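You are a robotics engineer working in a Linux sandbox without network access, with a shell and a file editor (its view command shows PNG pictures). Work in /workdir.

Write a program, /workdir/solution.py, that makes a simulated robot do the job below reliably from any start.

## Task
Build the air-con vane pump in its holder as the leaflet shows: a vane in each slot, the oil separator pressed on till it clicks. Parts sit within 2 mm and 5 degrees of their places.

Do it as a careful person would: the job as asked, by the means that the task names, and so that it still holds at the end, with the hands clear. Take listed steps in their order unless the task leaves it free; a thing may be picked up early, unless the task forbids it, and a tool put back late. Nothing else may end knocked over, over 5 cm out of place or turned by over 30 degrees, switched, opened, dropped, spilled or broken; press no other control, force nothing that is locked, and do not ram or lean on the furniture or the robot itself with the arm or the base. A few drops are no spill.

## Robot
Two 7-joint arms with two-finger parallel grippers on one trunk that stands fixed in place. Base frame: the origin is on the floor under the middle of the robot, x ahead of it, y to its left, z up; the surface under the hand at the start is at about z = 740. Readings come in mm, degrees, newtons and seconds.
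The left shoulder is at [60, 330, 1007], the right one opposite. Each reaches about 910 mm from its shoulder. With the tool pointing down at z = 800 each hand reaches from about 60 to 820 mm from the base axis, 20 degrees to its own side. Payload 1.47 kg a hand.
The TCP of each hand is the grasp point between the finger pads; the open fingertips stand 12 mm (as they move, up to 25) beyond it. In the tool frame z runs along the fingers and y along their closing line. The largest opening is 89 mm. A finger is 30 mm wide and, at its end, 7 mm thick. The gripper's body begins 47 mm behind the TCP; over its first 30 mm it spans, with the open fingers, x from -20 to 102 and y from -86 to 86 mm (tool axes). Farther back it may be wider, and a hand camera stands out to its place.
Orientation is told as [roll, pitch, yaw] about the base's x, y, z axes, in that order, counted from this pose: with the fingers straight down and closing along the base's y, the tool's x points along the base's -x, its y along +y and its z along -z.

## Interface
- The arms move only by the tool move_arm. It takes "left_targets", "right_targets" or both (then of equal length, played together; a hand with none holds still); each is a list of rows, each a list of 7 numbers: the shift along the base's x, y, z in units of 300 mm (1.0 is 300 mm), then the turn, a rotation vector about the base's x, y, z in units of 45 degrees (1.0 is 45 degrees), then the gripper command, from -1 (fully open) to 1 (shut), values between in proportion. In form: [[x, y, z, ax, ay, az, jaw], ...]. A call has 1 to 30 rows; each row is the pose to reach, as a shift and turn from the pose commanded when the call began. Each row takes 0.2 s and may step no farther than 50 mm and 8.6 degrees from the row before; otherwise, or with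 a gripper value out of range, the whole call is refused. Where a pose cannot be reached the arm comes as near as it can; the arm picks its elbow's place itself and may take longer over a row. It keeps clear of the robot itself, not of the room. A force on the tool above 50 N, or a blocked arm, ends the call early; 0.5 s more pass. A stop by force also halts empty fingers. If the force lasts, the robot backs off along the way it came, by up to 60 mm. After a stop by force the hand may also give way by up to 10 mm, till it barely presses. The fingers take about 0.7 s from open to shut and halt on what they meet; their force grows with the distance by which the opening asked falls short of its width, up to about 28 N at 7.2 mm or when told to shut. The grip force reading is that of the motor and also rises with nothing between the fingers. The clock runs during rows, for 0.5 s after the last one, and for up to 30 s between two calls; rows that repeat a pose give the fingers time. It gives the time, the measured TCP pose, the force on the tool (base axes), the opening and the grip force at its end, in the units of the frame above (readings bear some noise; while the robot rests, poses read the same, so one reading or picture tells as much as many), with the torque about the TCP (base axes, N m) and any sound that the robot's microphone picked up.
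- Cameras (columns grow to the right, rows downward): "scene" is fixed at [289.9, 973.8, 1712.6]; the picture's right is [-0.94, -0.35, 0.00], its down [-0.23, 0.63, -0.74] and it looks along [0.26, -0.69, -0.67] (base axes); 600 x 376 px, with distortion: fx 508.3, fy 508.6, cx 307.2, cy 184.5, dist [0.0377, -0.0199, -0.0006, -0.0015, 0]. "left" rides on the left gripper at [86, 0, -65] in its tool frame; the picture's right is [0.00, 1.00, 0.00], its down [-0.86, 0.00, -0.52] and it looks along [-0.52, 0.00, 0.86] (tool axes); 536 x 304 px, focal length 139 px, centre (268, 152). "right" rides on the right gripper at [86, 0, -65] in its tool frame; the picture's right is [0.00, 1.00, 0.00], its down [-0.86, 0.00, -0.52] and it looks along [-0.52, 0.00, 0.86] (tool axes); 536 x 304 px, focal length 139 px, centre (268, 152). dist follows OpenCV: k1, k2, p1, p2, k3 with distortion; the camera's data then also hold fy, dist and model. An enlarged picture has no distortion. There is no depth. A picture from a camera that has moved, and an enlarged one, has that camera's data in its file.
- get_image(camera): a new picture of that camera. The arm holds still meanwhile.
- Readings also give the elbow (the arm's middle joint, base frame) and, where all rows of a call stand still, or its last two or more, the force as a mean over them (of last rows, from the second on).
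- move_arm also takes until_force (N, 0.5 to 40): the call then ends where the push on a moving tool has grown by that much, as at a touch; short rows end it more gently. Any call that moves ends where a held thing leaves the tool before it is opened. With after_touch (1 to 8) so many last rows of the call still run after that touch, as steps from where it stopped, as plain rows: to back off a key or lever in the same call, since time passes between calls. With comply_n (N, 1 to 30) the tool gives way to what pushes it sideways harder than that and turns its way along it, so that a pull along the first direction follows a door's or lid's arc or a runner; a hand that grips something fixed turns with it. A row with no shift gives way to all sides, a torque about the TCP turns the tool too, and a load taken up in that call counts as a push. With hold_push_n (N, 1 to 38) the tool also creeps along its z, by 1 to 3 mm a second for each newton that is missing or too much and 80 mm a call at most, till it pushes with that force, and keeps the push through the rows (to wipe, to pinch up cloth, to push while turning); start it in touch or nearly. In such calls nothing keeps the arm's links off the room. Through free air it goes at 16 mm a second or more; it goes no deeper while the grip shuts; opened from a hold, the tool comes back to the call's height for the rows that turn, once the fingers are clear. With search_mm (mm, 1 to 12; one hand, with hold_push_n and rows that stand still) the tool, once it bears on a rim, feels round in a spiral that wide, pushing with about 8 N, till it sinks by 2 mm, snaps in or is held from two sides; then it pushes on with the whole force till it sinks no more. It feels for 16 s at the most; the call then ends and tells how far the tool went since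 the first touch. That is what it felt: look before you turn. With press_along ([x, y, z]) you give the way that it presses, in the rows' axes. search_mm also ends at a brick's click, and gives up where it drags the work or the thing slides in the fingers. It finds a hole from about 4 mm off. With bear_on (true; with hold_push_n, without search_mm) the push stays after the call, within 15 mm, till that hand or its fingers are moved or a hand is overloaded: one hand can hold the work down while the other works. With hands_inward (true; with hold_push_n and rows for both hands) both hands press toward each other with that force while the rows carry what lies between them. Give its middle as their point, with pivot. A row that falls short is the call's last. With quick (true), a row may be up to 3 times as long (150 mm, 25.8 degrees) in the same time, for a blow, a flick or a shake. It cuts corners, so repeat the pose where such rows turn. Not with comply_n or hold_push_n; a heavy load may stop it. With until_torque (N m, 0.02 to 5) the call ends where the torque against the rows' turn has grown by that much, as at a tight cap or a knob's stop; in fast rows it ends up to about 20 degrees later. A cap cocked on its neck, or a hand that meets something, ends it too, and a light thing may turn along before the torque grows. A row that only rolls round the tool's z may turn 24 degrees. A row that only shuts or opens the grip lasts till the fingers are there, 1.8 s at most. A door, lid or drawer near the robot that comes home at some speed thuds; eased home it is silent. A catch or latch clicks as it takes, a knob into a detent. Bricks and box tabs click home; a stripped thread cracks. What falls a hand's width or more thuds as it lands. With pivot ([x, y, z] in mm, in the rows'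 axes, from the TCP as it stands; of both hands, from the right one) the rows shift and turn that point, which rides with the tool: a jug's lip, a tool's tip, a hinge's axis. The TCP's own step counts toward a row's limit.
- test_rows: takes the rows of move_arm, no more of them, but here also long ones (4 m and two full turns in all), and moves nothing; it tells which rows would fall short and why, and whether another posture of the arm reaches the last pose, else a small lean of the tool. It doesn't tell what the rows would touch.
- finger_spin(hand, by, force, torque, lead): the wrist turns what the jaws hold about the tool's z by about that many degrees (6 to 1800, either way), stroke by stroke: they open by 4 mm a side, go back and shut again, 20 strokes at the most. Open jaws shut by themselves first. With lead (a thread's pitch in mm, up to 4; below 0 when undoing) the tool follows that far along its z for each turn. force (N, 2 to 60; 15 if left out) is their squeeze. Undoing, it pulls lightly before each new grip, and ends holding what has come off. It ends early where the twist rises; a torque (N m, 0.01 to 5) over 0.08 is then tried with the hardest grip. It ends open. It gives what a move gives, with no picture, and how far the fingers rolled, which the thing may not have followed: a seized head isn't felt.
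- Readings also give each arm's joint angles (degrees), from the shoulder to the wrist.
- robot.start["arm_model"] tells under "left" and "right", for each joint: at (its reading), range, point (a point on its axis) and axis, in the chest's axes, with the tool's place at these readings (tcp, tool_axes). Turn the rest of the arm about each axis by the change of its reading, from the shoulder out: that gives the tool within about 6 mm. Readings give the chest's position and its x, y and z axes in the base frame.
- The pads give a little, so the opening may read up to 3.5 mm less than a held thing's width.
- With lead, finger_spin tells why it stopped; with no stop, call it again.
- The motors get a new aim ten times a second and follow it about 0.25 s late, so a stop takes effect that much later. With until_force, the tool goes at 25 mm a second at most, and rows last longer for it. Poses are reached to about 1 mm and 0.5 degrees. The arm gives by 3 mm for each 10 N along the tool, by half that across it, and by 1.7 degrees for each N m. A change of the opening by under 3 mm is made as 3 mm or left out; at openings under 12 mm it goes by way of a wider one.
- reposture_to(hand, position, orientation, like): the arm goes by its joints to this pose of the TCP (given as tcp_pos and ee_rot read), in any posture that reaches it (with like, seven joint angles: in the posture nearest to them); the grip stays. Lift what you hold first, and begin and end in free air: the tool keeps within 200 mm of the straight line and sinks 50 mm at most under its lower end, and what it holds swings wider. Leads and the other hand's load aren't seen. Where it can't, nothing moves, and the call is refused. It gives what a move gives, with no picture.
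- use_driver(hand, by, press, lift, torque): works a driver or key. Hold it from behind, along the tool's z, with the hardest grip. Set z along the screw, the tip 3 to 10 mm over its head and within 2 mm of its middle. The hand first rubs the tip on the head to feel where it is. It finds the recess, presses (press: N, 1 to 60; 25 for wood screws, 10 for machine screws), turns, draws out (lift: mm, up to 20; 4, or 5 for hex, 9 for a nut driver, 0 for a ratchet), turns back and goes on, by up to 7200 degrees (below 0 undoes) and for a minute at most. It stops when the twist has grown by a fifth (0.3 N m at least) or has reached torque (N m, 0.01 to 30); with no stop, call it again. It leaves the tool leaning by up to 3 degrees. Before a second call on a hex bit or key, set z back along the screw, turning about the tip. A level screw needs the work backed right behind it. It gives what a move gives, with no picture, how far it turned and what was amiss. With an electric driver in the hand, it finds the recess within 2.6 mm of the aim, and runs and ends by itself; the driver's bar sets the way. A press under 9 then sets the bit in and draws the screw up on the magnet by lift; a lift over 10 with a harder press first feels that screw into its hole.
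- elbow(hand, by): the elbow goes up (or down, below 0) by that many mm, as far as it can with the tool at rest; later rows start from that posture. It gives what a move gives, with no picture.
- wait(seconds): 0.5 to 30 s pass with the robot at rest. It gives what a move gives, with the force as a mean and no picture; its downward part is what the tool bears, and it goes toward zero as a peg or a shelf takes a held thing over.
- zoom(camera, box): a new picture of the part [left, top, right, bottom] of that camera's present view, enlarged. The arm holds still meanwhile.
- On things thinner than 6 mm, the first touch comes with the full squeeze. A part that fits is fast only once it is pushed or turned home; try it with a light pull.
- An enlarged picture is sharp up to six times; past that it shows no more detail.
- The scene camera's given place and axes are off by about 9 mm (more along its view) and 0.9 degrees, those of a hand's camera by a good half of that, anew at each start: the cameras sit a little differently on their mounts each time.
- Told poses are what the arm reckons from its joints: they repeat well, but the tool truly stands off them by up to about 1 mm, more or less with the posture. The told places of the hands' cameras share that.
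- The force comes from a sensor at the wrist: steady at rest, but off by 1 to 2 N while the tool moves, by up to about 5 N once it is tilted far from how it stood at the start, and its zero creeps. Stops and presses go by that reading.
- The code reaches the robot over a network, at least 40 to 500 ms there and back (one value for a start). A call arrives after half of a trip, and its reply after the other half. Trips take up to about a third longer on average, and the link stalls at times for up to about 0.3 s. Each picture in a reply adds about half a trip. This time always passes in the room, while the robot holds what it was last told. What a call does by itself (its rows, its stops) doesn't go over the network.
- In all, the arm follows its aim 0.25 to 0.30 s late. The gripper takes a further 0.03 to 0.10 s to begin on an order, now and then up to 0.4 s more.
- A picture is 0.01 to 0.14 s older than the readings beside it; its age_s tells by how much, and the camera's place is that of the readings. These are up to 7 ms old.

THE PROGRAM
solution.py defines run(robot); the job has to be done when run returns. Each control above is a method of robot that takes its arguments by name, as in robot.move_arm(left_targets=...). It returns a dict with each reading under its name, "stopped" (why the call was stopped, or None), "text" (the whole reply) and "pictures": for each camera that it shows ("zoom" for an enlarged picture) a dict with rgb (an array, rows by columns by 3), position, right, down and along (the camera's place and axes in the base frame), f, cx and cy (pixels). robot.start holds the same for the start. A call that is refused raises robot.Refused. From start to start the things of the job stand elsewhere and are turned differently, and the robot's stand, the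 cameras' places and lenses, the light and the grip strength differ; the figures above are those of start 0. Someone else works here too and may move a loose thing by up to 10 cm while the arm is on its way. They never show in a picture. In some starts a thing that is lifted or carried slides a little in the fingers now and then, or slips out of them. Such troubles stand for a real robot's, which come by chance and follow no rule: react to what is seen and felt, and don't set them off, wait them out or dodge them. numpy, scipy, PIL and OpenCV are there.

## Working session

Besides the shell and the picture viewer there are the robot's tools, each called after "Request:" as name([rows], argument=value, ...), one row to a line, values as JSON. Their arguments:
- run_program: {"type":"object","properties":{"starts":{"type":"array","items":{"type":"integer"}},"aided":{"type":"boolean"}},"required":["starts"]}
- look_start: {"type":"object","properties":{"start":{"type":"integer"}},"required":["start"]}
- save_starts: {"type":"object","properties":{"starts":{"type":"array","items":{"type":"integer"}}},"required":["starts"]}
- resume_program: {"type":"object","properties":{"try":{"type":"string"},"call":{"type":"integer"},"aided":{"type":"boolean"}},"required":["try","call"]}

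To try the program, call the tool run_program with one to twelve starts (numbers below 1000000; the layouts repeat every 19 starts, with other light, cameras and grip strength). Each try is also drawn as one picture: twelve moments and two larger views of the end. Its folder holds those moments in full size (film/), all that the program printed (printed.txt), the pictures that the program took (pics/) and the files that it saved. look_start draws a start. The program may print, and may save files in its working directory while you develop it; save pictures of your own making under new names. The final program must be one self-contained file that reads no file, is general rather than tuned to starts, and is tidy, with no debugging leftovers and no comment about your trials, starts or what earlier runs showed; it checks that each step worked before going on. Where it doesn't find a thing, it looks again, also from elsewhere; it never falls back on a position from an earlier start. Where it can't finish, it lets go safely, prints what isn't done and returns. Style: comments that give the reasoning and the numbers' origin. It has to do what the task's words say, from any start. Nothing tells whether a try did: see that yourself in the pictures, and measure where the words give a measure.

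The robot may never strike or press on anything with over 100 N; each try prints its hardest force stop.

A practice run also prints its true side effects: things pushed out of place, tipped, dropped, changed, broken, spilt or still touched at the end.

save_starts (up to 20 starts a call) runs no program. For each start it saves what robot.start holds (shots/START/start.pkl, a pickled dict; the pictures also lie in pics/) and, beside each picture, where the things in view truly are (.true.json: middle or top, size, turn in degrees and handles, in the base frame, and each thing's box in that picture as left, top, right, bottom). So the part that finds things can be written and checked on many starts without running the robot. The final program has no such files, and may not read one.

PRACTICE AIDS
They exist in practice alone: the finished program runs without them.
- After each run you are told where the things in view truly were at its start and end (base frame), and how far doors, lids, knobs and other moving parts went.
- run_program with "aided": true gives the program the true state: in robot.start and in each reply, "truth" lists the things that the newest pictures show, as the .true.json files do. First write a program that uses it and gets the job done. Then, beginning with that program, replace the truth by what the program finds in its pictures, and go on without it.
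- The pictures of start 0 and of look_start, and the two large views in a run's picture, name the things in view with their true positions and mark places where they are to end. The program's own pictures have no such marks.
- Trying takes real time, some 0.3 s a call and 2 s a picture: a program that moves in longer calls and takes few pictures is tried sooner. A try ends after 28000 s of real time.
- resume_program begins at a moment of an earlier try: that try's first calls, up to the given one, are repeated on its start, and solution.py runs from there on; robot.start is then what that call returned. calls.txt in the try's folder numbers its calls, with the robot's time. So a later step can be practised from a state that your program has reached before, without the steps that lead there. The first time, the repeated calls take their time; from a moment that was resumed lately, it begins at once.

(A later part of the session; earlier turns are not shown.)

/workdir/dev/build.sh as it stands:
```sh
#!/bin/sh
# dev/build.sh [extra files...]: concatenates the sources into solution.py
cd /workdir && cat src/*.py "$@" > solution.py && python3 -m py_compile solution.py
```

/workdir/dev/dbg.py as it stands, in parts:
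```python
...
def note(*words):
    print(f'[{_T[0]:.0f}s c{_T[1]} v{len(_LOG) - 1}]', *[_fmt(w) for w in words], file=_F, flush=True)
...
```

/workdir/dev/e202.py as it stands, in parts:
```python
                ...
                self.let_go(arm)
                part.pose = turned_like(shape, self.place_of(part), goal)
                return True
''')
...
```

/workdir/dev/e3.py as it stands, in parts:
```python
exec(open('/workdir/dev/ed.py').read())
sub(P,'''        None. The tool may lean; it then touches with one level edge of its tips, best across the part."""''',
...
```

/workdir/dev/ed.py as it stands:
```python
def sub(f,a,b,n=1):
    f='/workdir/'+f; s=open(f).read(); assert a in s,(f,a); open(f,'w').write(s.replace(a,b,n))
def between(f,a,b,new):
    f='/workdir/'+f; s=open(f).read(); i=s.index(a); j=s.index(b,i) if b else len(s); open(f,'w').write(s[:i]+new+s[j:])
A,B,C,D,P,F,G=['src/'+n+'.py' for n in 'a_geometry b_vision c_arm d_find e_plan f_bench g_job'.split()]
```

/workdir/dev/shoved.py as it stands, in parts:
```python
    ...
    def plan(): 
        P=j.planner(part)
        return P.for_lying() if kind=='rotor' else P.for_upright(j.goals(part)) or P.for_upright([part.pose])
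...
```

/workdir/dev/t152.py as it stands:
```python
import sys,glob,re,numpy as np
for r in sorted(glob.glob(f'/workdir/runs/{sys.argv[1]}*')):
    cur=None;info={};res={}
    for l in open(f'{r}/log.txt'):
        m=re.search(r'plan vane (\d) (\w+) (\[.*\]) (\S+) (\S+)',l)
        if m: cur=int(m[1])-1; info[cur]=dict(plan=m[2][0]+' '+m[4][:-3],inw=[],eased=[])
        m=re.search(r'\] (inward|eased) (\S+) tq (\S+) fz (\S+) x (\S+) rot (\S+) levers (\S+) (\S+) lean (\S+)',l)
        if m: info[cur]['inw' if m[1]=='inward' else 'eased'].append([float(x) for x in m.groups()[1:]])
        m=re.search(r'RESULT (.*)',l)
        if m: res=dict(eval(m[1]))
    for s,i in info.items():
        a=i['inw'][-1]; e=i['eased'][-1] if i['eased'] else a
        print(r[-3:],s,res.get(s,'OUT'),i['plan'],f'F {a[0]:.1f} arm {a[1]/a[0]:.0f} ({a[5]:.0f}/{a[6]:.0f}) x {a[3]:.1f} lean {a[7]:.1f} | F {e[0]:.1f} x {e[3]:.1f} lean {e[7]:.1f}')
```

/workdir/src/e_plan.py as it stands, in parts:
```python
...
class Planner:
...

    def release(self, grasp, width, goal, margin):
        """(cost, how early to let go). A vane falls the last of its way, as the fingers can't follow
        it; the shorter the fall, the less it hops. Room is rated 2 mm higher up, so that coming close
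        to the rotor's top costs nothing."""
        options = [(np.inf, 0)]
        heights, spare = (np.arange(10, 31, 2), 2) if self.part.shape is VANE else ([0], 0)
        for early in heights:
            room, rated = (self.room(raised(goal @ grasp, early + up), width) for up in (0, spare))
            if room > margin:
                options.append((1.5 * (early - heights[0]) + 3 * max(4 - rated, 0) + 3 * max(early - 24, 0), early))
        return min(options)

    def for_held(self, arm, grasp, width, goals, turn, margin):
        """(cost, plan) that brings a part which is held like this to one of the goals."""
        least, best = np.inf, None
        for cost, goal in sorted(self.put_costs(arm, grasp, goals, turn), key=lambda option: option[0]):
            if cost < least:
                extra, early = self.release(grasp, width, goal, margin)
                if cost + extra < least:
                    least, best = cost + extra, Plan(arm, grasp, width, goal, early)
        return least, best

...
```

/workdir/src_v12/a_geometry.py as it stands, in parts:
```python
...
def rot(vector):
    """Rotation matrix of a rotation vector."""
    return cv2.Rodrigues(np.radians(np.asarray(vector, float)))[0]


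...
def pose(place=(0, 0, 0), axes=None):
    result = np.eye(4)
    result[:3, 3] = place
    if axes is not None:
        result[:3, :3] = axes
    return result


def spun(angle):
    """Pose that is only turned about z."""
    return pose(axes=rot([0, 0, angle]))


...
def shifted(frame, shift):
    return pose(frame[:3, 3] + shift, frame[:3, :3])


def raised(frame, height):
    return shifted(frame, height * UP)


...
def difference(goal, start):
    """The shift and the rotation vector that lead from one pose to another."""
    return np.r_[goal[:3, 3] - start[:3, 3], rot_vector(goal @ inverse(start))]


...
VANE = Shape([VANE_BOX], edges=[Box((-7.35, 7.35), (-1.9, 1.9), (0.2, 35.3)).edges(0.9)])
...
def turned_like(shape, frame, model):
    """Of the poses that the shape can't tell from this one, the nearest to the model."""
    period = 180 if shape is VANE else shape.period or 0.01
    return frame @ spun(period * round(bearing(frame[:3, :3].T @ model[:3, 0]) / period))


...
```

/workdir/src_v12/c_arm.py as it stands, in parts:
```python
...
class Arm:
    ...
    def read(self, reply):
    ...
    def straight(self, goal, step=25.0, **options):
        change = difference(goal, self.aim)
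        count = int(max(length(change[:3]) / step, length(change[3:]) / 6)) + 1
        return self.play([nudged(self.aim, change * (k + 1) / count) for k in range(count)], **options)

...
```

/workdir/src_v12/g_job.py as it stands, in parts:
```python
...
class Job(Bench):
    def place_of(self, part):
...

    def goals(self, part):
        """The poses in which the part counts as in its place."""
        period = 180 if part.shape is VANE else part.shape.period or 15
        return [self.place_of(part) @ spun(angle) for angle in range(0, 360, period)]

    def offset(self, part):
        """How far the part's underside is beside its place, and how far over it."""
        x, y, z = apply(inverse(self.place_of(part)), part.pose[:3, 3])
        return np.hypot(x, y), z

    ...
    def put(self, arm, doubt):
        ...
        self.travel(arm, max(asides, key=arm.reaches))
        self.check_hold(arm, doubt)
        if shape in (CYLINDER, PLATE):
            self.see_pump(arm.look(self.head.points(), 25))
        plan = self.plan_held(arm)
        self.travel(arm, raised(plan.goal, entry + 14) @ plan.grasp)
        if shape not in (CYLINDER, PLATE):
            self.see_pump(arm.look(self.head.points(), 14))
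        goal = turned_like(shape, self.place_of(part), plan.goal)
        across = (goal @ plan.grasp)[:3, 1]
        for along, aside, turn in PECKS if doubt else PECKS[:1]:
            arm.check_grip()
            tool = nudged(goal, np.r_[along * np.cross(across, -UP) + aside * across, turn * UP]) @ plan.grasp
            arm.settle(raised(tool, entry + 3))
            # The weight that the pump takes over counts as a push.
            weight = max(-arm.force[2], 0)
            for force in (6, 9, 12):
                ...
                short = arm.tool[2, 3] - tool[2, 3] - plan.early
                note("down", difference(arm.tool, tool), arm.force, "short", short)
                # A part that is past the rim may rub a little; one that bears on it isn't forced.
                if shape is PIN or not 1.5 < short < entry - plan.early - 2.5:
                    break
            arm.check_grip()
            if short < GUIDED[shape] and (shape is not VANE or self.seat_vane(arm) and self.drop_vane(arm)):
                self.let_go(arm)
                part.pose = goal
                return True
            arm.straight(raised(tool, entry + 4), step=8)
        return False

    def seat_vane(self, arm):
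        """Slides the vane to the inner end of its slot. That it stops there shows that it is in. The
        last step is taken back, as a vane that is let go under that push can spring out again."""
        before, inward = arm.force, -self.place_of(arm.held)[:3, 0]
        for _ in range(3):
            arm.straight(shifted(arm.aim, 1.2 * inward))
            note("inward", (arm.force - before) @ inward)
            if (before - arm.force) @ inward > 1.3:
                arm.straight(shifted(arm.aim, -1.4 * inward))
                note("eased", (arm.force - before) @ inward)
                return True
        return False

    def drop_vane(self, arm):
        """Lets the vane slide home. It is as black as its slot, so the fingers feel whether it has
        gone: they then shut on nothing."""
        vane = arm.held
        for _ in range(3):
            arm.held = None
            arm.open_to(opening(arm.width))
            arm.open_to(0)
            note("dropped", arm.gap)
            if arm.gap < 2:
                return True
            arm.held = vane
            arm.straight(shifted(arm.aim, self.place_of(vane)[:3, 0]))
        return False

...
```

Request:
run_program(starts=[162,183,186,187,184,195,180,192,182,185], aided=true)

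```text
start 162: the program ran to its end; ended at 981 s after 431 calls; force stops 0; side effects: none; picture: runs/059_start162/film.png
truly, at the start (base frame, mm): dowel pin middle [577.0, 155.0, 779.0], turned -90.0 degrees; dowel pin middle [632.0, 155.0, 779.0], turned -90.0 degrees; oval-bore cylinder middle [563.0, 290.0, 770.0], turned 121.0 degrees; slotted rotor middle [667.0, -112.0, 799.0], turned -18.0 degrees; sliding vane middle [597.0, -60.0, 770.0], turned -90.0 degrees; sliding vane middle [597.0, -98.0, 770.0], turned -90.0 degrees; sliding vane middle [597.0, -136.0, 770.0], turned -90.0 degrees; sliding vane middle [597.0, -174.0, 770.0], turned -90.0 degrees; sliding vane middle [597.0, -212.0, 770.0], turned -90.0 degrees; compressor rear plate middle [773.0, -129.0, 765.0], turned 76.0 degrees; oil separator middle [742.0, -228.0, 770.0], turned -132.0 degrees; compressor front head middle [647.0, 40.0, 776.0], turned -90.0 degrees; red work board middle [677.0, 40.0, 766.0], turned -90.0 degrees
truly, at the end (base frame, mm): oval-bore cylinder middle [563.0, 290.0, 770.0], turned 121.0 degrees; slotted rotor middle [647.0, 40.0, 805.0], turned -18.0 degrees; sliding vane middle [657.0, 54.0, 816.0], turned -126.0 degrees; sliding vane middle [636.0, 55.0, 816.0], turned -54.0 degrees; sliding vane middle [631.0, 35.0, 816.0], turned 19.0 degrees; sliding vane middle [647.0, 23.0, 816.0], turned 90.0 degrees; sliding vane middle [663.0, 35.0, 816.0], turned -17.0 degrees; compressor rear plate middle [773.0, -129.0, 765.0], turned 76.0 degrees; oil separator middle [742.0, -228.0, 770.0], turned -132.0 degrees; yellow patch lead middle [605.0, 790.0, 742.0]
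Not fitted: dowel pin 1, dowel pin 2, cylinder, rear plate, oil separator.

start 183: the program ran to its end; ended at 494 s after 293 calls; force stops 0; side effects: none; picture: runs/059_start183/film.png
truly, at the start (base frame, mm): dowel pin middle [527.0, 155.0, 779.0], turned -90.0 degrees; dowel pin middle [582.0, 155.0, 779.0], turned -90.0 degrees; oval-bore cylinder middle [461.0, 64.0, 767.0], turned -60.0 degrees; slotted rotor middle [733.0, 204.0, 799.0], turned -131.0 degrees; sliding vane middle [547.0, -60.0, 770.0], turned -90.0 degrees; sliding vane middle [547.0, -98.0, 770.0], turned -90.0 degrees; sliding vane middle [547.0, -136.0, 770.0], turned -90.0 degrees; sliding vane middle [547.0, -174.0, 770.0], turned -90.0 degrees; sliding vane middle [547.0, -212.0, 770.0], turned -90.0 degrees; compressor rear plate middle [472.0, -130.0, 764.0], turned 17.0 degrees; oil separator middle [647.0, 138.0, 770.0], turned 167.0 degrees; compressor front head middle [597.0, 40.0, 776.0], turned -90.0 degrees; red work board middle [627.0, 40.0, 766.0], turned -90.0 degrees
truly, at the end (base frame, mm): dowel pin middle [527.0, 155.0, 779.0], turned -90.0 degrees; dowel pin middle [582.0, 155.0, 779.0], turned -90.0 degrees; oval-bore cylinder middle [461.0, 64.0, 767.0], turned -60.0 degrees; slotted rotor middle [597.0, 41.0, 805.0], turned -161.0 degrees; sliding vane middle [614.0, 35.0, 816.0], turned -18.0 degrees; sliding vane middle [607.0, 54.0, 816.0], turned -126.0 degrees; sliding vane middle [587.0, 54.0, 816.0], turned -54.0 degrees; sliding vane middle [580.0, 35.0, 816.0], turned 19.0 degrees; sliding vane middle [598.0, 24.0, 816.0], turned -90.0 degrees; compressor rear plate middle [472.0, -130.0, 764.0], turned 17.0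 degrees; oil separator middle [647.0, 138.0, 770.0], turned 167.0 degrees; yellow patch lead middle [555.0, 790.0, 742.0]; yellow banana plug middle [688.0, 764.0, 746.0], turned 90.0 degrees
Not fitted: dowel pin 1, dowel pin 2, cylinder, rear plate, oil separator.

start 186: the program ran to its end; ended at 998 s after 448 calls; force stops 0; side effects: none; picture: runs/059_start186/film.png
truly, at the start (base frame, mm): dowel pin middle [577.0, 105.0, 779.0], turned -90.0 degrees; dowel pin middle [632.0, 105.0, 779.0], turned -90.0 degrees; oval-bore cylinder middle [492.0, 170.0, 765.0], turned -14.0 degrees; slotted rotor middle [773.0, -143.0, 799.0], turned -107.0 degrees; sliding vane middle [597.0, -110.0, 770.0], turned -90.0 degrees; sliding vane middle [597.0, -148.0, 770.0], turned -90.0 degrees; sliding vane middle [597.0, -186.0, 770.0], turned -90.0 degrees; sliding vane middle [597.0, -224.0, 770.0], turned -90.0 degrees; sliding vane middle [597.0, -262.0, 770.0], turned -90.0 degrees; compressor rear plate middle [733.0, -303.0, 762.0], turned 26.0 degrees; oil separator middle [480.0, -179.0, 758.0], turned -18.0 degrees; compressor front head middle [647.0, -10.0, 776.0], turned -90.0 degrees
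truly, at the end (base frame, mm): dowel pin middle [632.0, 105.0, 779.0], turned -90.0 degrees; oval-bore cylinder middle [492.0, 170.0, 765.0], turned -14.0 degrees; slotted rotor middle [647.0, -10.0, 805.0], turned -90.0 degrees; sliding vane middle [658.0, 5.0, 816.0], turned -126.0 degrees; sliding vane middle [636.0, 5.0, 816.0], turned -54.0 degrees; sliding vane middle [630.0, -16.0, 816.0], turned -162.0 degrees; sliding vane middle [647.0, -27.0, 816.0], turned 90.0 degrees; sliding vane middle [663.0, -15.0, 816.0], turned -17.0 degrees; compressor rear plate middle [733.0, -303.0, 762.0], turned 26.0 degrees; oil separator middle [480.0, -179.0, 758.0], turned -18.0 degrees; yellow patch lead middle [605.0, 740.0, 742.0]; yellow banana plug middle [738.0, 714.0, 746.0], turned 90.0 degrees
Not fitted: dowel pin 1, dowel pin 2, cylinder, rear plate, oil separator.

start 187: the program ran to its end; ended at 516 s after 305 calls; force stops 0; side effects: none; picture: runs/059_start187/film.png
truly, at the start (base frame, mm): dowel pin middle [527.0, 205.0, 779.0], turned -90.0 degrees; dowel pin middle [582.0, 205.0, 779.0], turned -90.0 degrees; oval-bore cylinder middle [497.0, 341.0, 770.0], turned -151.0 degrees; slotted rotor middle [494.0, -12.0, 799.0], turned 91.0 degrees; sliding vane middle [547.0, -10.0, 770.0], turned -90.0 degrees; sliding vane middle [547.0, -48.0, 770.0], turned -90.0 degrees; sliding vane middle [547.0, -86.0, 770.0], turned -90.0 degrees; sliding vane middle [547.0, -124.0, 770.0], turned -90.0 degrees; sliding vane middle [547.0, -162.0, 770.0], turned -90.0 degrees; compressor rear plate middle [465.0, -181.0, 763.0], turned 14.0 degrees; oil separator middle [654.0, -41.0, 770.0], turned 170.0 degrees; compressor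 front head middle [597.0, 90.0, 776.0], turned -90.0 degrees; red work board middle [627.0, 90.0, 766.0], turned -90.0 degrees
truly, at the end (base frame, mm): dowel pin middle [582.0, 205.0, 779.0], turned -90.0 degrees; oval-bore cylinder middle [497.0, 341.0, 770.0], turned -151.0 degrees; slotted rotor middle [597.0, 91.0, 805.0], turned 125.0 degrees; sliding vane middle [607.0, 104.0, 816.0], turned -127.0 degrees; sliding vane middle [587.0, 105.0, 816.0], turned -55.0 degrees; sliding vane middle [581.0, 85.0, 816.0], turned 17.0 degrees; sliding vane middle [597.0, 72.0, 816.0], turned -91.0 degrees; sliding vane middle [614.0, 85.0, 816.0], turned -19.0 degrees; compressor rear plate middle [465.0, -181.0, 763.0], turned 14.0 degrees; oil separator middle [654.0, -41.0, 770.0], turned 170.0 degrees; yellow patch lead middle [556.0, 840.0, 742.0]
Not fitted: dowel pin 1, dowel pin 2, cylinder, rear plate, oil separator.

start 184: the program ran to its end; ended at 551 s after 327 calls; force stops 0; side effects: none; picture: runs/059_start184/film.png
truly, at the start (base frame, mm): dowel pin middle [582.0, 205.0, 779.0], turned -90.0 degrees; oval-bore cylinder middle [459.0, 308.0, 767.0], turned 160.0 degrees; slotted rotor middle [687.0, 137.0, 799.0], turned 75.0 degrees; sliding vane middle [547.0, -10.0, 770.0], turned -90.0 degrees; sliding vane middle [547.0, -48.0, 770.0], turned -90.0 degrees; sliding vane middle [547.0, -86.0, 770.0], turned -90.0 degrees; sliding vane middle [547.0, -124.0, 770.0], turned -90.0 degrees; sliding vane middle [547.0, -162.0, 770.0], turned -90.0 degrees; compressor rear plate middle [633.0, -141.0, 765.0], turned -97.0 degrees; oil separator middle [400.0, -103.0, 758.0], turned -58.0 degrees; compressor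 front head middle [597.0, 90.0, 776.0], turned -90.0 degrees; red work board middle [627.0, 90.0, 766.0], turned -90.0 degrees
truly, at the end (base frame, mm): dowel pin middle [582.0, 205.0, 779.0], turned -90.0 degrees; oval-bore cylinder middle [459.0, 308.0, 767.0], turned 160.0 degrees; slotted rotor middle [597.0, 91.0, 805.0], turned 52.0 degrees; sliding vane middle [613.0, 84.0, 816.0], turned -20.0 degrees; sliding vane middle [608.0, 105.0, 816.0], turned -128.0 degrees; sliding vane middle [588.0, 105.0, 816.0], turned -56.0 degrees; sliding vane middle [581.0, 86.0, 816.0], turned 16.0 degrees; sliding vane middle [597.0, 72.0, 816.0], turned -93.0 degrees; compressor rear plate middle [633.0, -141.0, 765.0], turned -97.0 degrees; oil separator middle [400.0, -103.0, 758.0], turned -58.0 degrees; yellow patch lead middle [555.0, 840.0, 742.0]
Not fitted: dowel pin 1, dowel pin 2, cylinder, rear plate, oil separator.

start 195: the program ran to its end; ended at 719 s after 360 calls; force stops 0; side effects: none; picture: runs/059_start195/film.png
truly, at the start (base frame, mm): dowel pin middle [577.0, 105.0, 779.0], turned -90.0 degrees; dowel pin middle [632.0, 105.0, 779.0], turned -90.0 degrees; oval-bore cylinder middle [776.0, 234.0, 770.0], turned 91.0 degrees; slotted rotor middle [510.0, 83.0, 787.0], turned 116.0 degrees; sliding vane middle [597.0, -110.0, 770.0], turned -90.0 degrees; sliding vane middle [597.0, -148.0, 770.0], turned -90.0 degrees; sliding vane middle [597.0, -186.0, 770.0], turned -90.0 degrees; sliding vane middle [597.0, -224.0, 770.0], turned -90.0 degrees; sliding vane middle [597.0, -262.0, 770.0], turned -90.0 degrees; compressor rear plate middle [546.0, -341.0, 753.0], turned -73.0 degrees; oil separator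 middle [552.0, -210.0, 770.0], turned 132.0 degrees; compressor front head middle [647.0, -10.0, 776.0], turned -90.0 degrees; red work board middle [677.0, -10.0, 766.0], turned -90.0 degrees
truly, at the end (base frame, mm): dowel pin middle [577.0, 105.0, 779.0], turned -90.0 degrees; dowel pin middle [632.0, 105.0, 779.0], turned -90.0 degrees; oval-bore cylinder middle [776.0, 234.0, 770.0], turned 91.0 degrees; slotted rotor middle [647.0, -10.0, 805.0], turned 125.0 degrees; sliding vane middle [657.0, 4.0, 816.0], turned -126.0 degrees; sliding vane middle [637.0, 5.0, 816.0], turned -55.0 degrees; sliding vane middle [631.0, -15.0, 816.0], turned 16.0 degrees; sliding vane middle [647.0, -29.0, 816.0], turned -90.0 degrees; sliding vane middle [663.0, -16.0, 816.0], turned -19.0 degrees; compressor rear plate middle [546.0, -341.0, 753.0], turned -73.0 degrees; oil separator middle [552.0, -210.0, 770.0], turned 132.0 degrees; yellow patch lead middle [605.0, 740.0, 742.0]; yellow banana plug middle [738.0, 714.0, 746.0], turned 90.0 degrees
Not fitted: dowel pin 1, dowel pin 2, cylinder, rear plate, oil separator.

start 180: the program ran to its end; ended at 681 s after 381 calls; force stops 0; side effects: none; picture: runs/059_start180/film.png
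truly, at the start (base frame, mm): dowel pin middle [627.0, 255.0, 779.0], turned -90.0 degrees; dowel pin middle [682.0, 255.0, 779.0], turned -90.0 degrees; oval-bore cylinder middle [690.0, 362.0, 770.0], turned 137.0 degrees; slotted rotor middle [825.0, 347.0, 799.0], turned 126.0 degrees; sliding vane middle [647.0, 40.0, 770.0], turned -90.0 degrees; sliding vane middle [647.0, 2.0, 770.0], turned -90.0 degrees; sliding vane middle [647.0, -36.0, 770.0], turned -90.0 degrees; sliding vane middle [647.0, -74.0, 770.0], turned -90.0 degrees; sliding vane middle [647.0, -112.0, 770.0], turned -90.0 degrees; compressor rear plate middle [727.0, -200.0, 753.0], turned -120.0 degrees; oil separator middle [538.0, 21.0, 758.0], turned -48.0 degrees; compressor front head middle [697.0, 140.0, 776.0], turned -90.0 degrees
truly, at the end (base frame, mm): dowel pin middle [627.0, 255.0, 779.0], turned -90.0 degrees; dowel pin middle [682.0, 255.0, 779.0], turned -90.0 degrees; oval-bore cylinder middle [690.0, 362.0, 770.0], turned 137.0 degrees; slotted rotor middle [697.0, 141.0, 805.0], turned 126.0 degrees; sliding vane middle [708.0, 155.0, 816.0], turned -126.0 degrees; sliding vane middle [687.0, 154.0, 816.0], turned -54.0 degrees; sliding vane middle [679.0, 135.0, 816.0], turned -163.0 degrees; sliding vane middle [697.0, 122.0, 816.0], turned -90.0 degrees; sliding vane middle [713.0, 135.0, 816.0], turned -19.0 degrees; compressor rear plate middle [727.0, -200.0, 753.0], turned -120.0 degrees; oil separator middle [538.0, 21.0, 758.0], turned -48.0 degrees
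Not fitted: dowel pin 1, dowel pin 2, cylinder, rear plate, oil separator.

start 192: the program ran to its end; ended at 1100 s after 454 calls; force stops 0; side effects: none; picture: runs/059_start192/film.png
truly, at the start (base frame, mm): dowel pin middle [527.0, 205.0, 779.0], turned -90.0 degrees; dowel pin middle [582.0, 205.0, 779.0], turned -90.0 degrees; oval-bore cylinder middle [469.0, 128.0, 768.0], turned 27.0 degrees; slotted rotor middle [747.0, 177.0, 799.0], turned -129.0 degrees; sliding vane middle [547.0, -10.0, 770.0], turned -90.0 degrees; sliding vane middle [547.0, -48.0, 770.0], turned -90.0 degrees; sliding vane middle [547.0, -86.0, 770.0], turned -90.0 degrees; sliding vane middle [547.0, -124.0, 770.0], turned -90.0 degrees; sliding vane middle [547.0, -162.0, 770.0], turned -90.0 degrees; compressor rear plate middle [474.0, -192.0, 763.0], turned 173.0 degrees; oil separator middle [666.0, -200.0, 765.0], turned 28.0 degrees; compressor front head middle [597.0, 90.0, 776.0], turned -90.0 degrees; red work board middle [627.0, 90.0, 766.0], turned -90.0 degrees
truly, at the end (base frame, mm): dowel pin middle [582.0, 205.0, 779.0], turned -90.0 degrees; oval-bore cylinder middle [469.0, 128.0, 768.0], turned 27.0 degrees; slotted rotor middle [598.0, 91.0, 805.0], turned -161.0 degrees; sliding vane middle [615.0, 85.0, 816.0], turned -18.0 degrees; sliding vane middle [607.0, 105.0, 816.0], turned -125.0 degrees; sliding vane middle [588.0, 104.0, 816.0], turned -53.0 degrees; sliding vane middle [581.0, 85.0, 816.0], turned -161.0 degrees; sliding vane middle [598.0, 72.0, 816.0], turned -89.0 degrees; compressor rear plate middle [474.0, -192.0, 763.0], turned 173.0 degrees; oil separator middle [666.0, -200.0, 765.0],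 turned 28.0 degrees; yellow patch lead middle [555.0, 840.0, 742.0]
Not fitted: dowel pin 1, dowel pin 2, cylinder, rear plate, oil separator.

start 182: the program ran to its end; ended at 670 s after 376 calls; force stops 0; side effects: none; picture: runs/059_start182/film.png
truly, at the start (base frame, mm): dowel pin middle [577.0, 155.0, 779.0], turned -90.0 degrees; dowel pin middle [632.0, 155.0, 779.0], turned -90.0 degrees; oval-bore cylinder middle [536.0, 260.0, 770.0], turned 117.0 degrees; slotted rotor middle [790.0, 264.0, 799.0], turned 145.0 degrees; sliding vane middle [597.0, -60.0, 770.0], turned -90.0 degrees; sliding vane middle [597.0, -98.0, 770.0], turned -90.0 degrees; sliding vane middle [597.0, -136.0, 770.0], turned -90.0 degrees; sliding vane middle [597.0, -174.0, 770.0], turned -90.0 degrees; sliding vane middle [597.0, -212.0, 770.0], turned -90.0 degrees; compressor rear plate middle [678.0, -246.0, 763.0], turned -123.0 degrees; oil separator middle [541.0, 44.0, 770.0], turned 111.0 degrees; compressor front head middle [647.0, 40.0, 776.0], turned -90.0 degrees; red work board middle [677.0, 40.0, 766.0], turned -90.0 degrees
truly, at the end (base frame, mm): dowel pin middle [577.0, 155.0, 779.0], turned -90.0 degrees; dowel pin middle [632.0, 155.0, 779.0], turned -90.0 degrees; oval-bore cylinder middle [536.0, 260.0, 770.0], turned 117.0 degrees; slotted rotor middle [647.0, 41.0, 805.0], turned 126.0 degrees; sliding vane middle [664.0, 35.0, 816.0], turned -18.0 degrees; sliding vane middle [657.0, 54.0, 816.0], turned -126.0 degrees; sliding vane middle [591.0, 116.0, 754.0], turned -159.0 degrees; sliding vane middle [630.0, 35.0, 816.0], turned -162.0 degrees; sliding vane middle [647.0, 22.0, 816.0], turned -90.0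 degrees; compressor rear plate middle [678.0, -246.0, 763.0], turned -123.0 degrees; oil separator middle [541.0, 44.0, 770.0], turned 111.0 degrees; yellow patch lead middle [605.0, 790.0, 742.0]
Not fitted: dowel pin 1, dowel pin 2, cylinder, rear plate, oil separator.

start 185: the program ran to its end; ended at 551 s after 326 calls; force stops 0; side effects: none; picture: runs/059_start185/film.png
truly, at the start (base frame, mm): dowel pin middle [527.0, 105.0, 779.0], turned -90.0 degrees; dowel pin middle [582.0, 105.0, 779.0], turned -90.0 degrees; oval-bore cylinder middle [695.0, 228.0, 770.0], turned 104.0 degrees; slotted rotor middle [734.0, 94.0, 799.0], turned 125.0 degrees; sliding vane middle [547.0, -110.0, 770.0], turned -90.0 degrees; sliding vane middle [547.0, -148.0, 770.0], turned -90.0 degrees; sliding vane middle [547.0, -186.0, 770.0], turned -90.0 degrees; sliding vane middle [547.0, -224.0, 770.0], turned -90.0 degrees; sliding vane middle [547.0, -262.0, 770.0], turned -90.0 degrees; compressor rear plate middle [459.0, -247.0, 762.0], turned 166.0 degrees; oil separator middle [442.0, -107.0, 758.0], turned -175.0 degrees; compressor front head middle [597.0, -10.0, 776.0], turned -90.0 degrees
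truly, at the end (base frame, mm): dowel pin middle [582.0, 105.0, 779.0], turned -90.0 degrees; oval-bore cylinder middle [695.0, 228.0, 770.0], turned 104.0 degrees; slotted rotor middle [597.0, -10.0, 805.0], turned 127.0 degrees; sliding vane middle [607.0, 4.0, 816.0], turned -125.0 degrees; sliding vane middle [587.0, 4.0, 816.0], turned -54.0 degrees; sliding vane middle [580.0, -16.0, 816.0], turned -162.0 degrees; sliding vane middle [598.0, -27.0, 816.0], turned -89.0 degrees; sliding vane middle [616.0, -15.0, 816.0], turned -17.0 degrees; compressor rear plate middle [459.0, -247.0, 762.0], turned 166.0 degrees; oil separator middle [442.0, -107.0, 758.0], turned -175.0 degrees; yellow patch lead middle [555.0, 740.0, 742.0]; yellow banana plug middle [688.0, 714.0, 746.0], turned 90.0 degrees; yellow banana plug middle [688.0, 766.0, 746.0], turned 90.0 degrees
Not fitted: dowel pin 1, dowel pin 2, cylinder, rear plate, oil separator.
```

```bash
cd /workdir; python3 dev/t152.py 059 | sort -k3,3 | tail -8; python3 dev/t152.py 059 | awk '{print $3}' | sort | tr '\n' ' '; echo; grep -E "plan vane 3" -A60 runs/059_start182/log.txt | grep -vE "#|pump|ends|side" | awk '/plan vane 4/{exit} {print}' | cut -c1-130; for b in 056 057 058 059; do echo $b $(cat runs/$b*/log.txt | grep -c "plan vane") $(cat runs/$b*/log.txt | grep -c "vane . has slipped") $(cat runs/$b*/log.txt | grep -c "TROUBLE.*vane"); done; cat runs/059*/log.txt | grep "TROUBLE.*vane" | sed 's/.*TROUBLE//; s/vane ./vane/' | sort | uniq -c; cat runs/059*/log.txt | grep "plan vane" | awk '{print $(NF-1)}' | sort -n | uniq -c | tr '\n' ' '
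```

```text
180 3 19.0 l 16 F 1.5 arm -60 (52/30) x 0.2 lean 2.8 | F -0.3 x -0.4 lean 3.0
182 4 19.0 r 0 F 1.7 arm -41 (53/27) x 2.1 lean 3.1 | F 0.3 x 1.0 lean 3.3
184 4 19.0 r 0 F 2.5 arm -47 (53/25) x 0.3 lean 2.8 | F -0.3 x -0.1 lean 3.1
187 3 19.0 l 0 F 2.9 arm -45 (53/27) x 0.8 lean 2.8 | F 0.2 x 0.1 lean 3.2
192 4 19.0 r 0 F 2.2 arm -50 (53/26) x 1.2 lean 3.0 | F 0.4 x 1.1 lean 3.1
195 3 19.0 r 0 F 1.4 arm -57 (53/27) x 0.5 lean 2.8 | F 0.6 x 0.4 lean 2.9
185 4 19.6 r 0 F 2.5 arm -53 (53/27) x 0.2 lean 2.8 | F -0.5 x -0.3 lean 3.2
182 2 OUT r 0 F 1.5 arm -41 (52/44) x 1.9 lean 3.0 | F -0.5 x 1.3 lean 3.2
16.4 16.4 16.4 16.4 16.4 16.4 16.6 16.6 16.8 16.8 16.8 16.8 16.8 17.0 17.0 17.0 17.0 17.1 17.1 17.1 17.2 17.2 17.2 17.2 17.2 17.5 17.8 17.8 18.0 18.0 18.0 18.0 18.0 18.0 18.0 18.0 18.0 18.0 18.6 18.6 18.6 19.0 19.0 19.0 19.0 19.0 19.0 19.0 19.6 OUT 
[367s c205 v44] plan vane 3 right [ 6.   -0.   53.25] 0.00 10 4
[381s c209 v45] measure vane 3 [ 597.23 -136.47  752.03] [-0.8  -0.36 89.5 ] 0.86
[390s c217 v45] gripped vane 3 3.80 4 [-0.2  0.1  0.3]
[392s c218 v45] lifted 3.80 [0.2 0.1 0.1]
[397s c222 v46] in hand [-0.62  0.11 -0.07 -0.18 -0.01 -0.  ] 0.45 3.80 [0.  0.1 0.1]
[407s c230 v47] down [-0.82  0.6  10.33  0.03 -0.01  0.01] [0.3 0.3 0.5] short 0.33
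[408s c231 v47] inward 0.32 tq -54.63 fz -0.30 x 1.31 rot -0.00 levers 52.78 27.01 lean 2.91
[409s c232 v47] inward 0.61 tq -22.08 fz -0.10 x 2.26 rot -0.00 levers 52.78 27.31 lean 2.91
[410s c233 v47] inward 1.01 tq -74.43 fz -0.30 x 3.28 rot -0.10 levers 52.79 27.11 lean 2.81
[415s c238 v48] in hand [-0.01 -0.34 -0.   -0.39  0.03 -0.  ] 0.39 3.80 [0.  0.4 0.3]
[424s c242 v49] slid [ 2.4   0.02 -1.47 -1.    1.21  0.03]
[438s c250 v50] down [-0.05  0.56 27.74 -0.01 -0.09  0.18] [0.2 0.3 0.4] short -0.26
[439s c251 v50] inward 0.47 tq 21.40 fz -0.20 x 0.68 rot 0.00 levers 51.81 43.54 lean 2.99
[440s c252 v50] inward -0.15 tq 22.05 fz 0.10 x 2.60 rot 0.00 levers 51.81 43.34 lean 2.99
[441s c253 v50] inward 0.46 tq 39.72 fz -0.30 x 3.32 rot 0.00 levers 51.81 43.54 lean 2.99
[445s c258 v50] down [-0.42  0.51 27.54 -0.25 -0.27  0.18] [-0.2  0.3  0.3] short -0.46
[446s c259 v50] inward -0.11 tq -27.94 fz 0.20 x 1.38 rot -0.00 levers 51.82 43.54 lean 3.29
[447s c260 v50] inward 1.51 tq -62.48 fz -0.10 x 1.92 rot -0.30 levers 51.81 43.84 lean 2.99
[448s c261 v50] eased 0.72 tq -58.10 fz 0.30 x 2.02 rot -0.20 levers 51.81 43.84 lean 3.09
[449s c262 v50] eased -0.54 tq -43.45 fz 0.10 x 1.34 rot -0.10 levers 51.82 43.74 lean 3.19
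[451s c264 v50] dropped 0.00
056 32 2 2
057 45 4 5
058 55 5 5
059 62 11 12
      1  the fingers met something on their way to the vane
     11  the vane has slipped out of the fingers
      5 0      54 10       3 14 
```

```bash
cd /workdir; grep -n "def see_pump" -A28 src/f_bench.py; cat runs/059*/log.txt | grep -B1 -m200 " inward" | grep " down " | awk '{print $NF}' | sort -n | tr '\n' ' '; echo; cat runs/059*/log.txt | grep -B1 " inward" | grep " down " | sed 's/.*\] \[\(.*\)\] short.*/\1/' | awk '{print $3}' | sort -n | tail -5 | tr '\n' ' '
```

```text
360:    def see_pump(self, view):
361-        """Brings the pump's pose up to date: the head can turn and shift a little in its holder,
362-        and each posture of an arm has an error of its own."""
363-        built = [self.head, *self.fitted]
364-        turning = [thing for thing in self.fitted if thing.shape in (ROTOR, VANE)]
365-        frame, share = refine([view], built, [1, 1, 0.2, 0, 0, 0.7], self.things(), reaches=(9, 6, 4, 3, 2, 1.5))
366-        note("pump", difference(frame, self.head.pose), share)
367-        if share < 0.25:
368-            raise Trouble("the pump isn't to be seen in its place")
369-        move_all(built, frame)
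370-        if turning and self.plate not in self.fitted:
371-            move_all(turning, refine([view], turning, [0.15, 0.15, 0, 0, 0, 1], self.things())[0])
372-
373-    def side_view(self, holder):
374-        """A picture of a held part from the other hand's camera, as nearly along the closing line
375-        as may be. The pump in it ties the picture to the holding arm's frame."""
376-        arm, part = self.other(holder), holder.held
377-        point, hand = part.middle(), gripper(holder.tool, holder.gap)
378-        tipping = np.cross(heading(bearing(point - arm.shoulder)), UP)
379-        options = []
380-        for side, yaw, lean in itertools.product(range(60, 151, 15), range(0, 360, 15), (0, 18, 32)):
381-            away, axes = heading(arm.sign * side), tool_axes(yaw, lean * tipping)
382-            tool = pose(point + 260 * away + 150 * UP - axes @ arm.mount[:3, 3], axes)
383-            x, y, z = apply(inverse(tool @ arm.mount), point)
384-            if arm.reaches(tool) and abs(x) < 1.2 * z and -0.8 * z < y < 0.1 * z:
385-                turning = abs(arm.wrist_turn(tool) - arm.wrist_turn(arm.tool))
386-                options.append((90 * abs(away @ holder.tool[:3, 0]) + 0.2 * lean + 0.05 * turning, tool))
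387-        for _, tool in sorted(options, key=lambda option: option[0]):
388-            if self.headroom(arm, tool) >= 0 and all(clearance(gripper(step, WIDEST), [hand, self.leaflet], 50) > 45
-1.60 -1.44 -1.03 -1.02 -0.86 -0.81 -0.65 -0.62 -0.59 -0.58 -0.57 -0.56 -0.54 -0.53 -0.51 -0.47 -0.46 -0.46 -0.44 -0.44 -0.38 -0.36 -0.34 -0.34 -0.26 -0.26 -0.23 -0.11 -0.10 -0.05 -0.04 -0.04 -0.01 0.05 0.11 0.14 0.15 0.21 0.22 0.22 0.25 0.25 0.28 0.29 0.33 0.37 0.39 0.40 0.43 0.43 0.53 0.57 0.73 
0.5 0.5 0.7 0.8 0.8 
```

```bash
cd /workdir; python3 - <<'E'
exec(open('dev/ed.py').read())
between(P,'    def release(self','    def for_held(','''    def release(self, grasp, width, goal, margin):
        """(cost, how early to let go). A vane falls the last of its way, as the fingers can't follow
        it into the slot; the shorter the fall, the less it hops."""
        options = [(np.inf, 0)]
        heights = np.arange(10, 31, 2) if self.part.shape is VANE else [0]
        for early in heights:
            room = self.room(raised(goal @ grasp, early), width)
            if room > margin:
                options.append((1.5 * (early - heights[0]) + 3 * max(4 - room, 0) + 3 * max(early - 24, 0), early))
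        return min(options)

''')
between(G,'    def goals(self','    def offset(','''    def aim_for(self, part):
        """The pose in which the part is put in. A falling vane that lands on its inner corner first
        hops outward, by 3 mm where the oval bore leaves room. There it goes in leaning outward by
        3 degrees, which is more than it turns as it falls; it then tips inward as it lands."""
        place = self.place_of(part)
        roomy = part.shape is VANE and abs(place[:3, 0] @ self.head.pose[:3, 1]) > 0.55
        return place @ pose([0, 0, 0], rot([0, 3 * roomy, 0]))

    def goals(self, part):
        """That pose, in all turns that make no difference."""
        period = 180 if part.shape is VANE else part.shape.period or 15
        return [self.aim_for(part) @ spun(angle) for angle in range(0, 360, period)]

''')
sub(G,'goal = turned_like(shape, self.place_of(part), plan.goal)','goal = turned_like(shape, self.aim_for(part), plan.goal)')
sub(G,'''                part.pose = goal
                return True''','''                part.pose = turned_like(shape, self.place_of(part), goal)
                return True''')
between(G,'    def seat_vane(self','    def drop_vane(','''    def seat_vane(self, arm):
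        """Slides the vane to the inner end of its slot. That it stops there shows that it is in.
        The push is then taken off, as it would tip the vane when the fingers open. With its joints'
        friction, the arm has to go back by 0.7 mm for each newton."""
        before, inward, push = arm.force, -self.place_of(arm.held)[:3, 0], 0.0
        for step in range(4):
            if push < 1.3 and (step < 3 or push > 0.6):
                arm.straight(shifted(arm.aim, 1.2 * inward))
                push = (before - arm.force) @ inward
                note("inward", push)
        if push < 1.3:
            return False
        for _ in range(3):
            if push > 0.7:
                arm.straight(shifted(arm.aim, -0.7 * min(push, 2) * inward))
                push = (before - arm.force) @ inward
                note("eased", push)
        return True

''')
E
dev/build.sh dev/dbg.py
```

```text
(no output)
```

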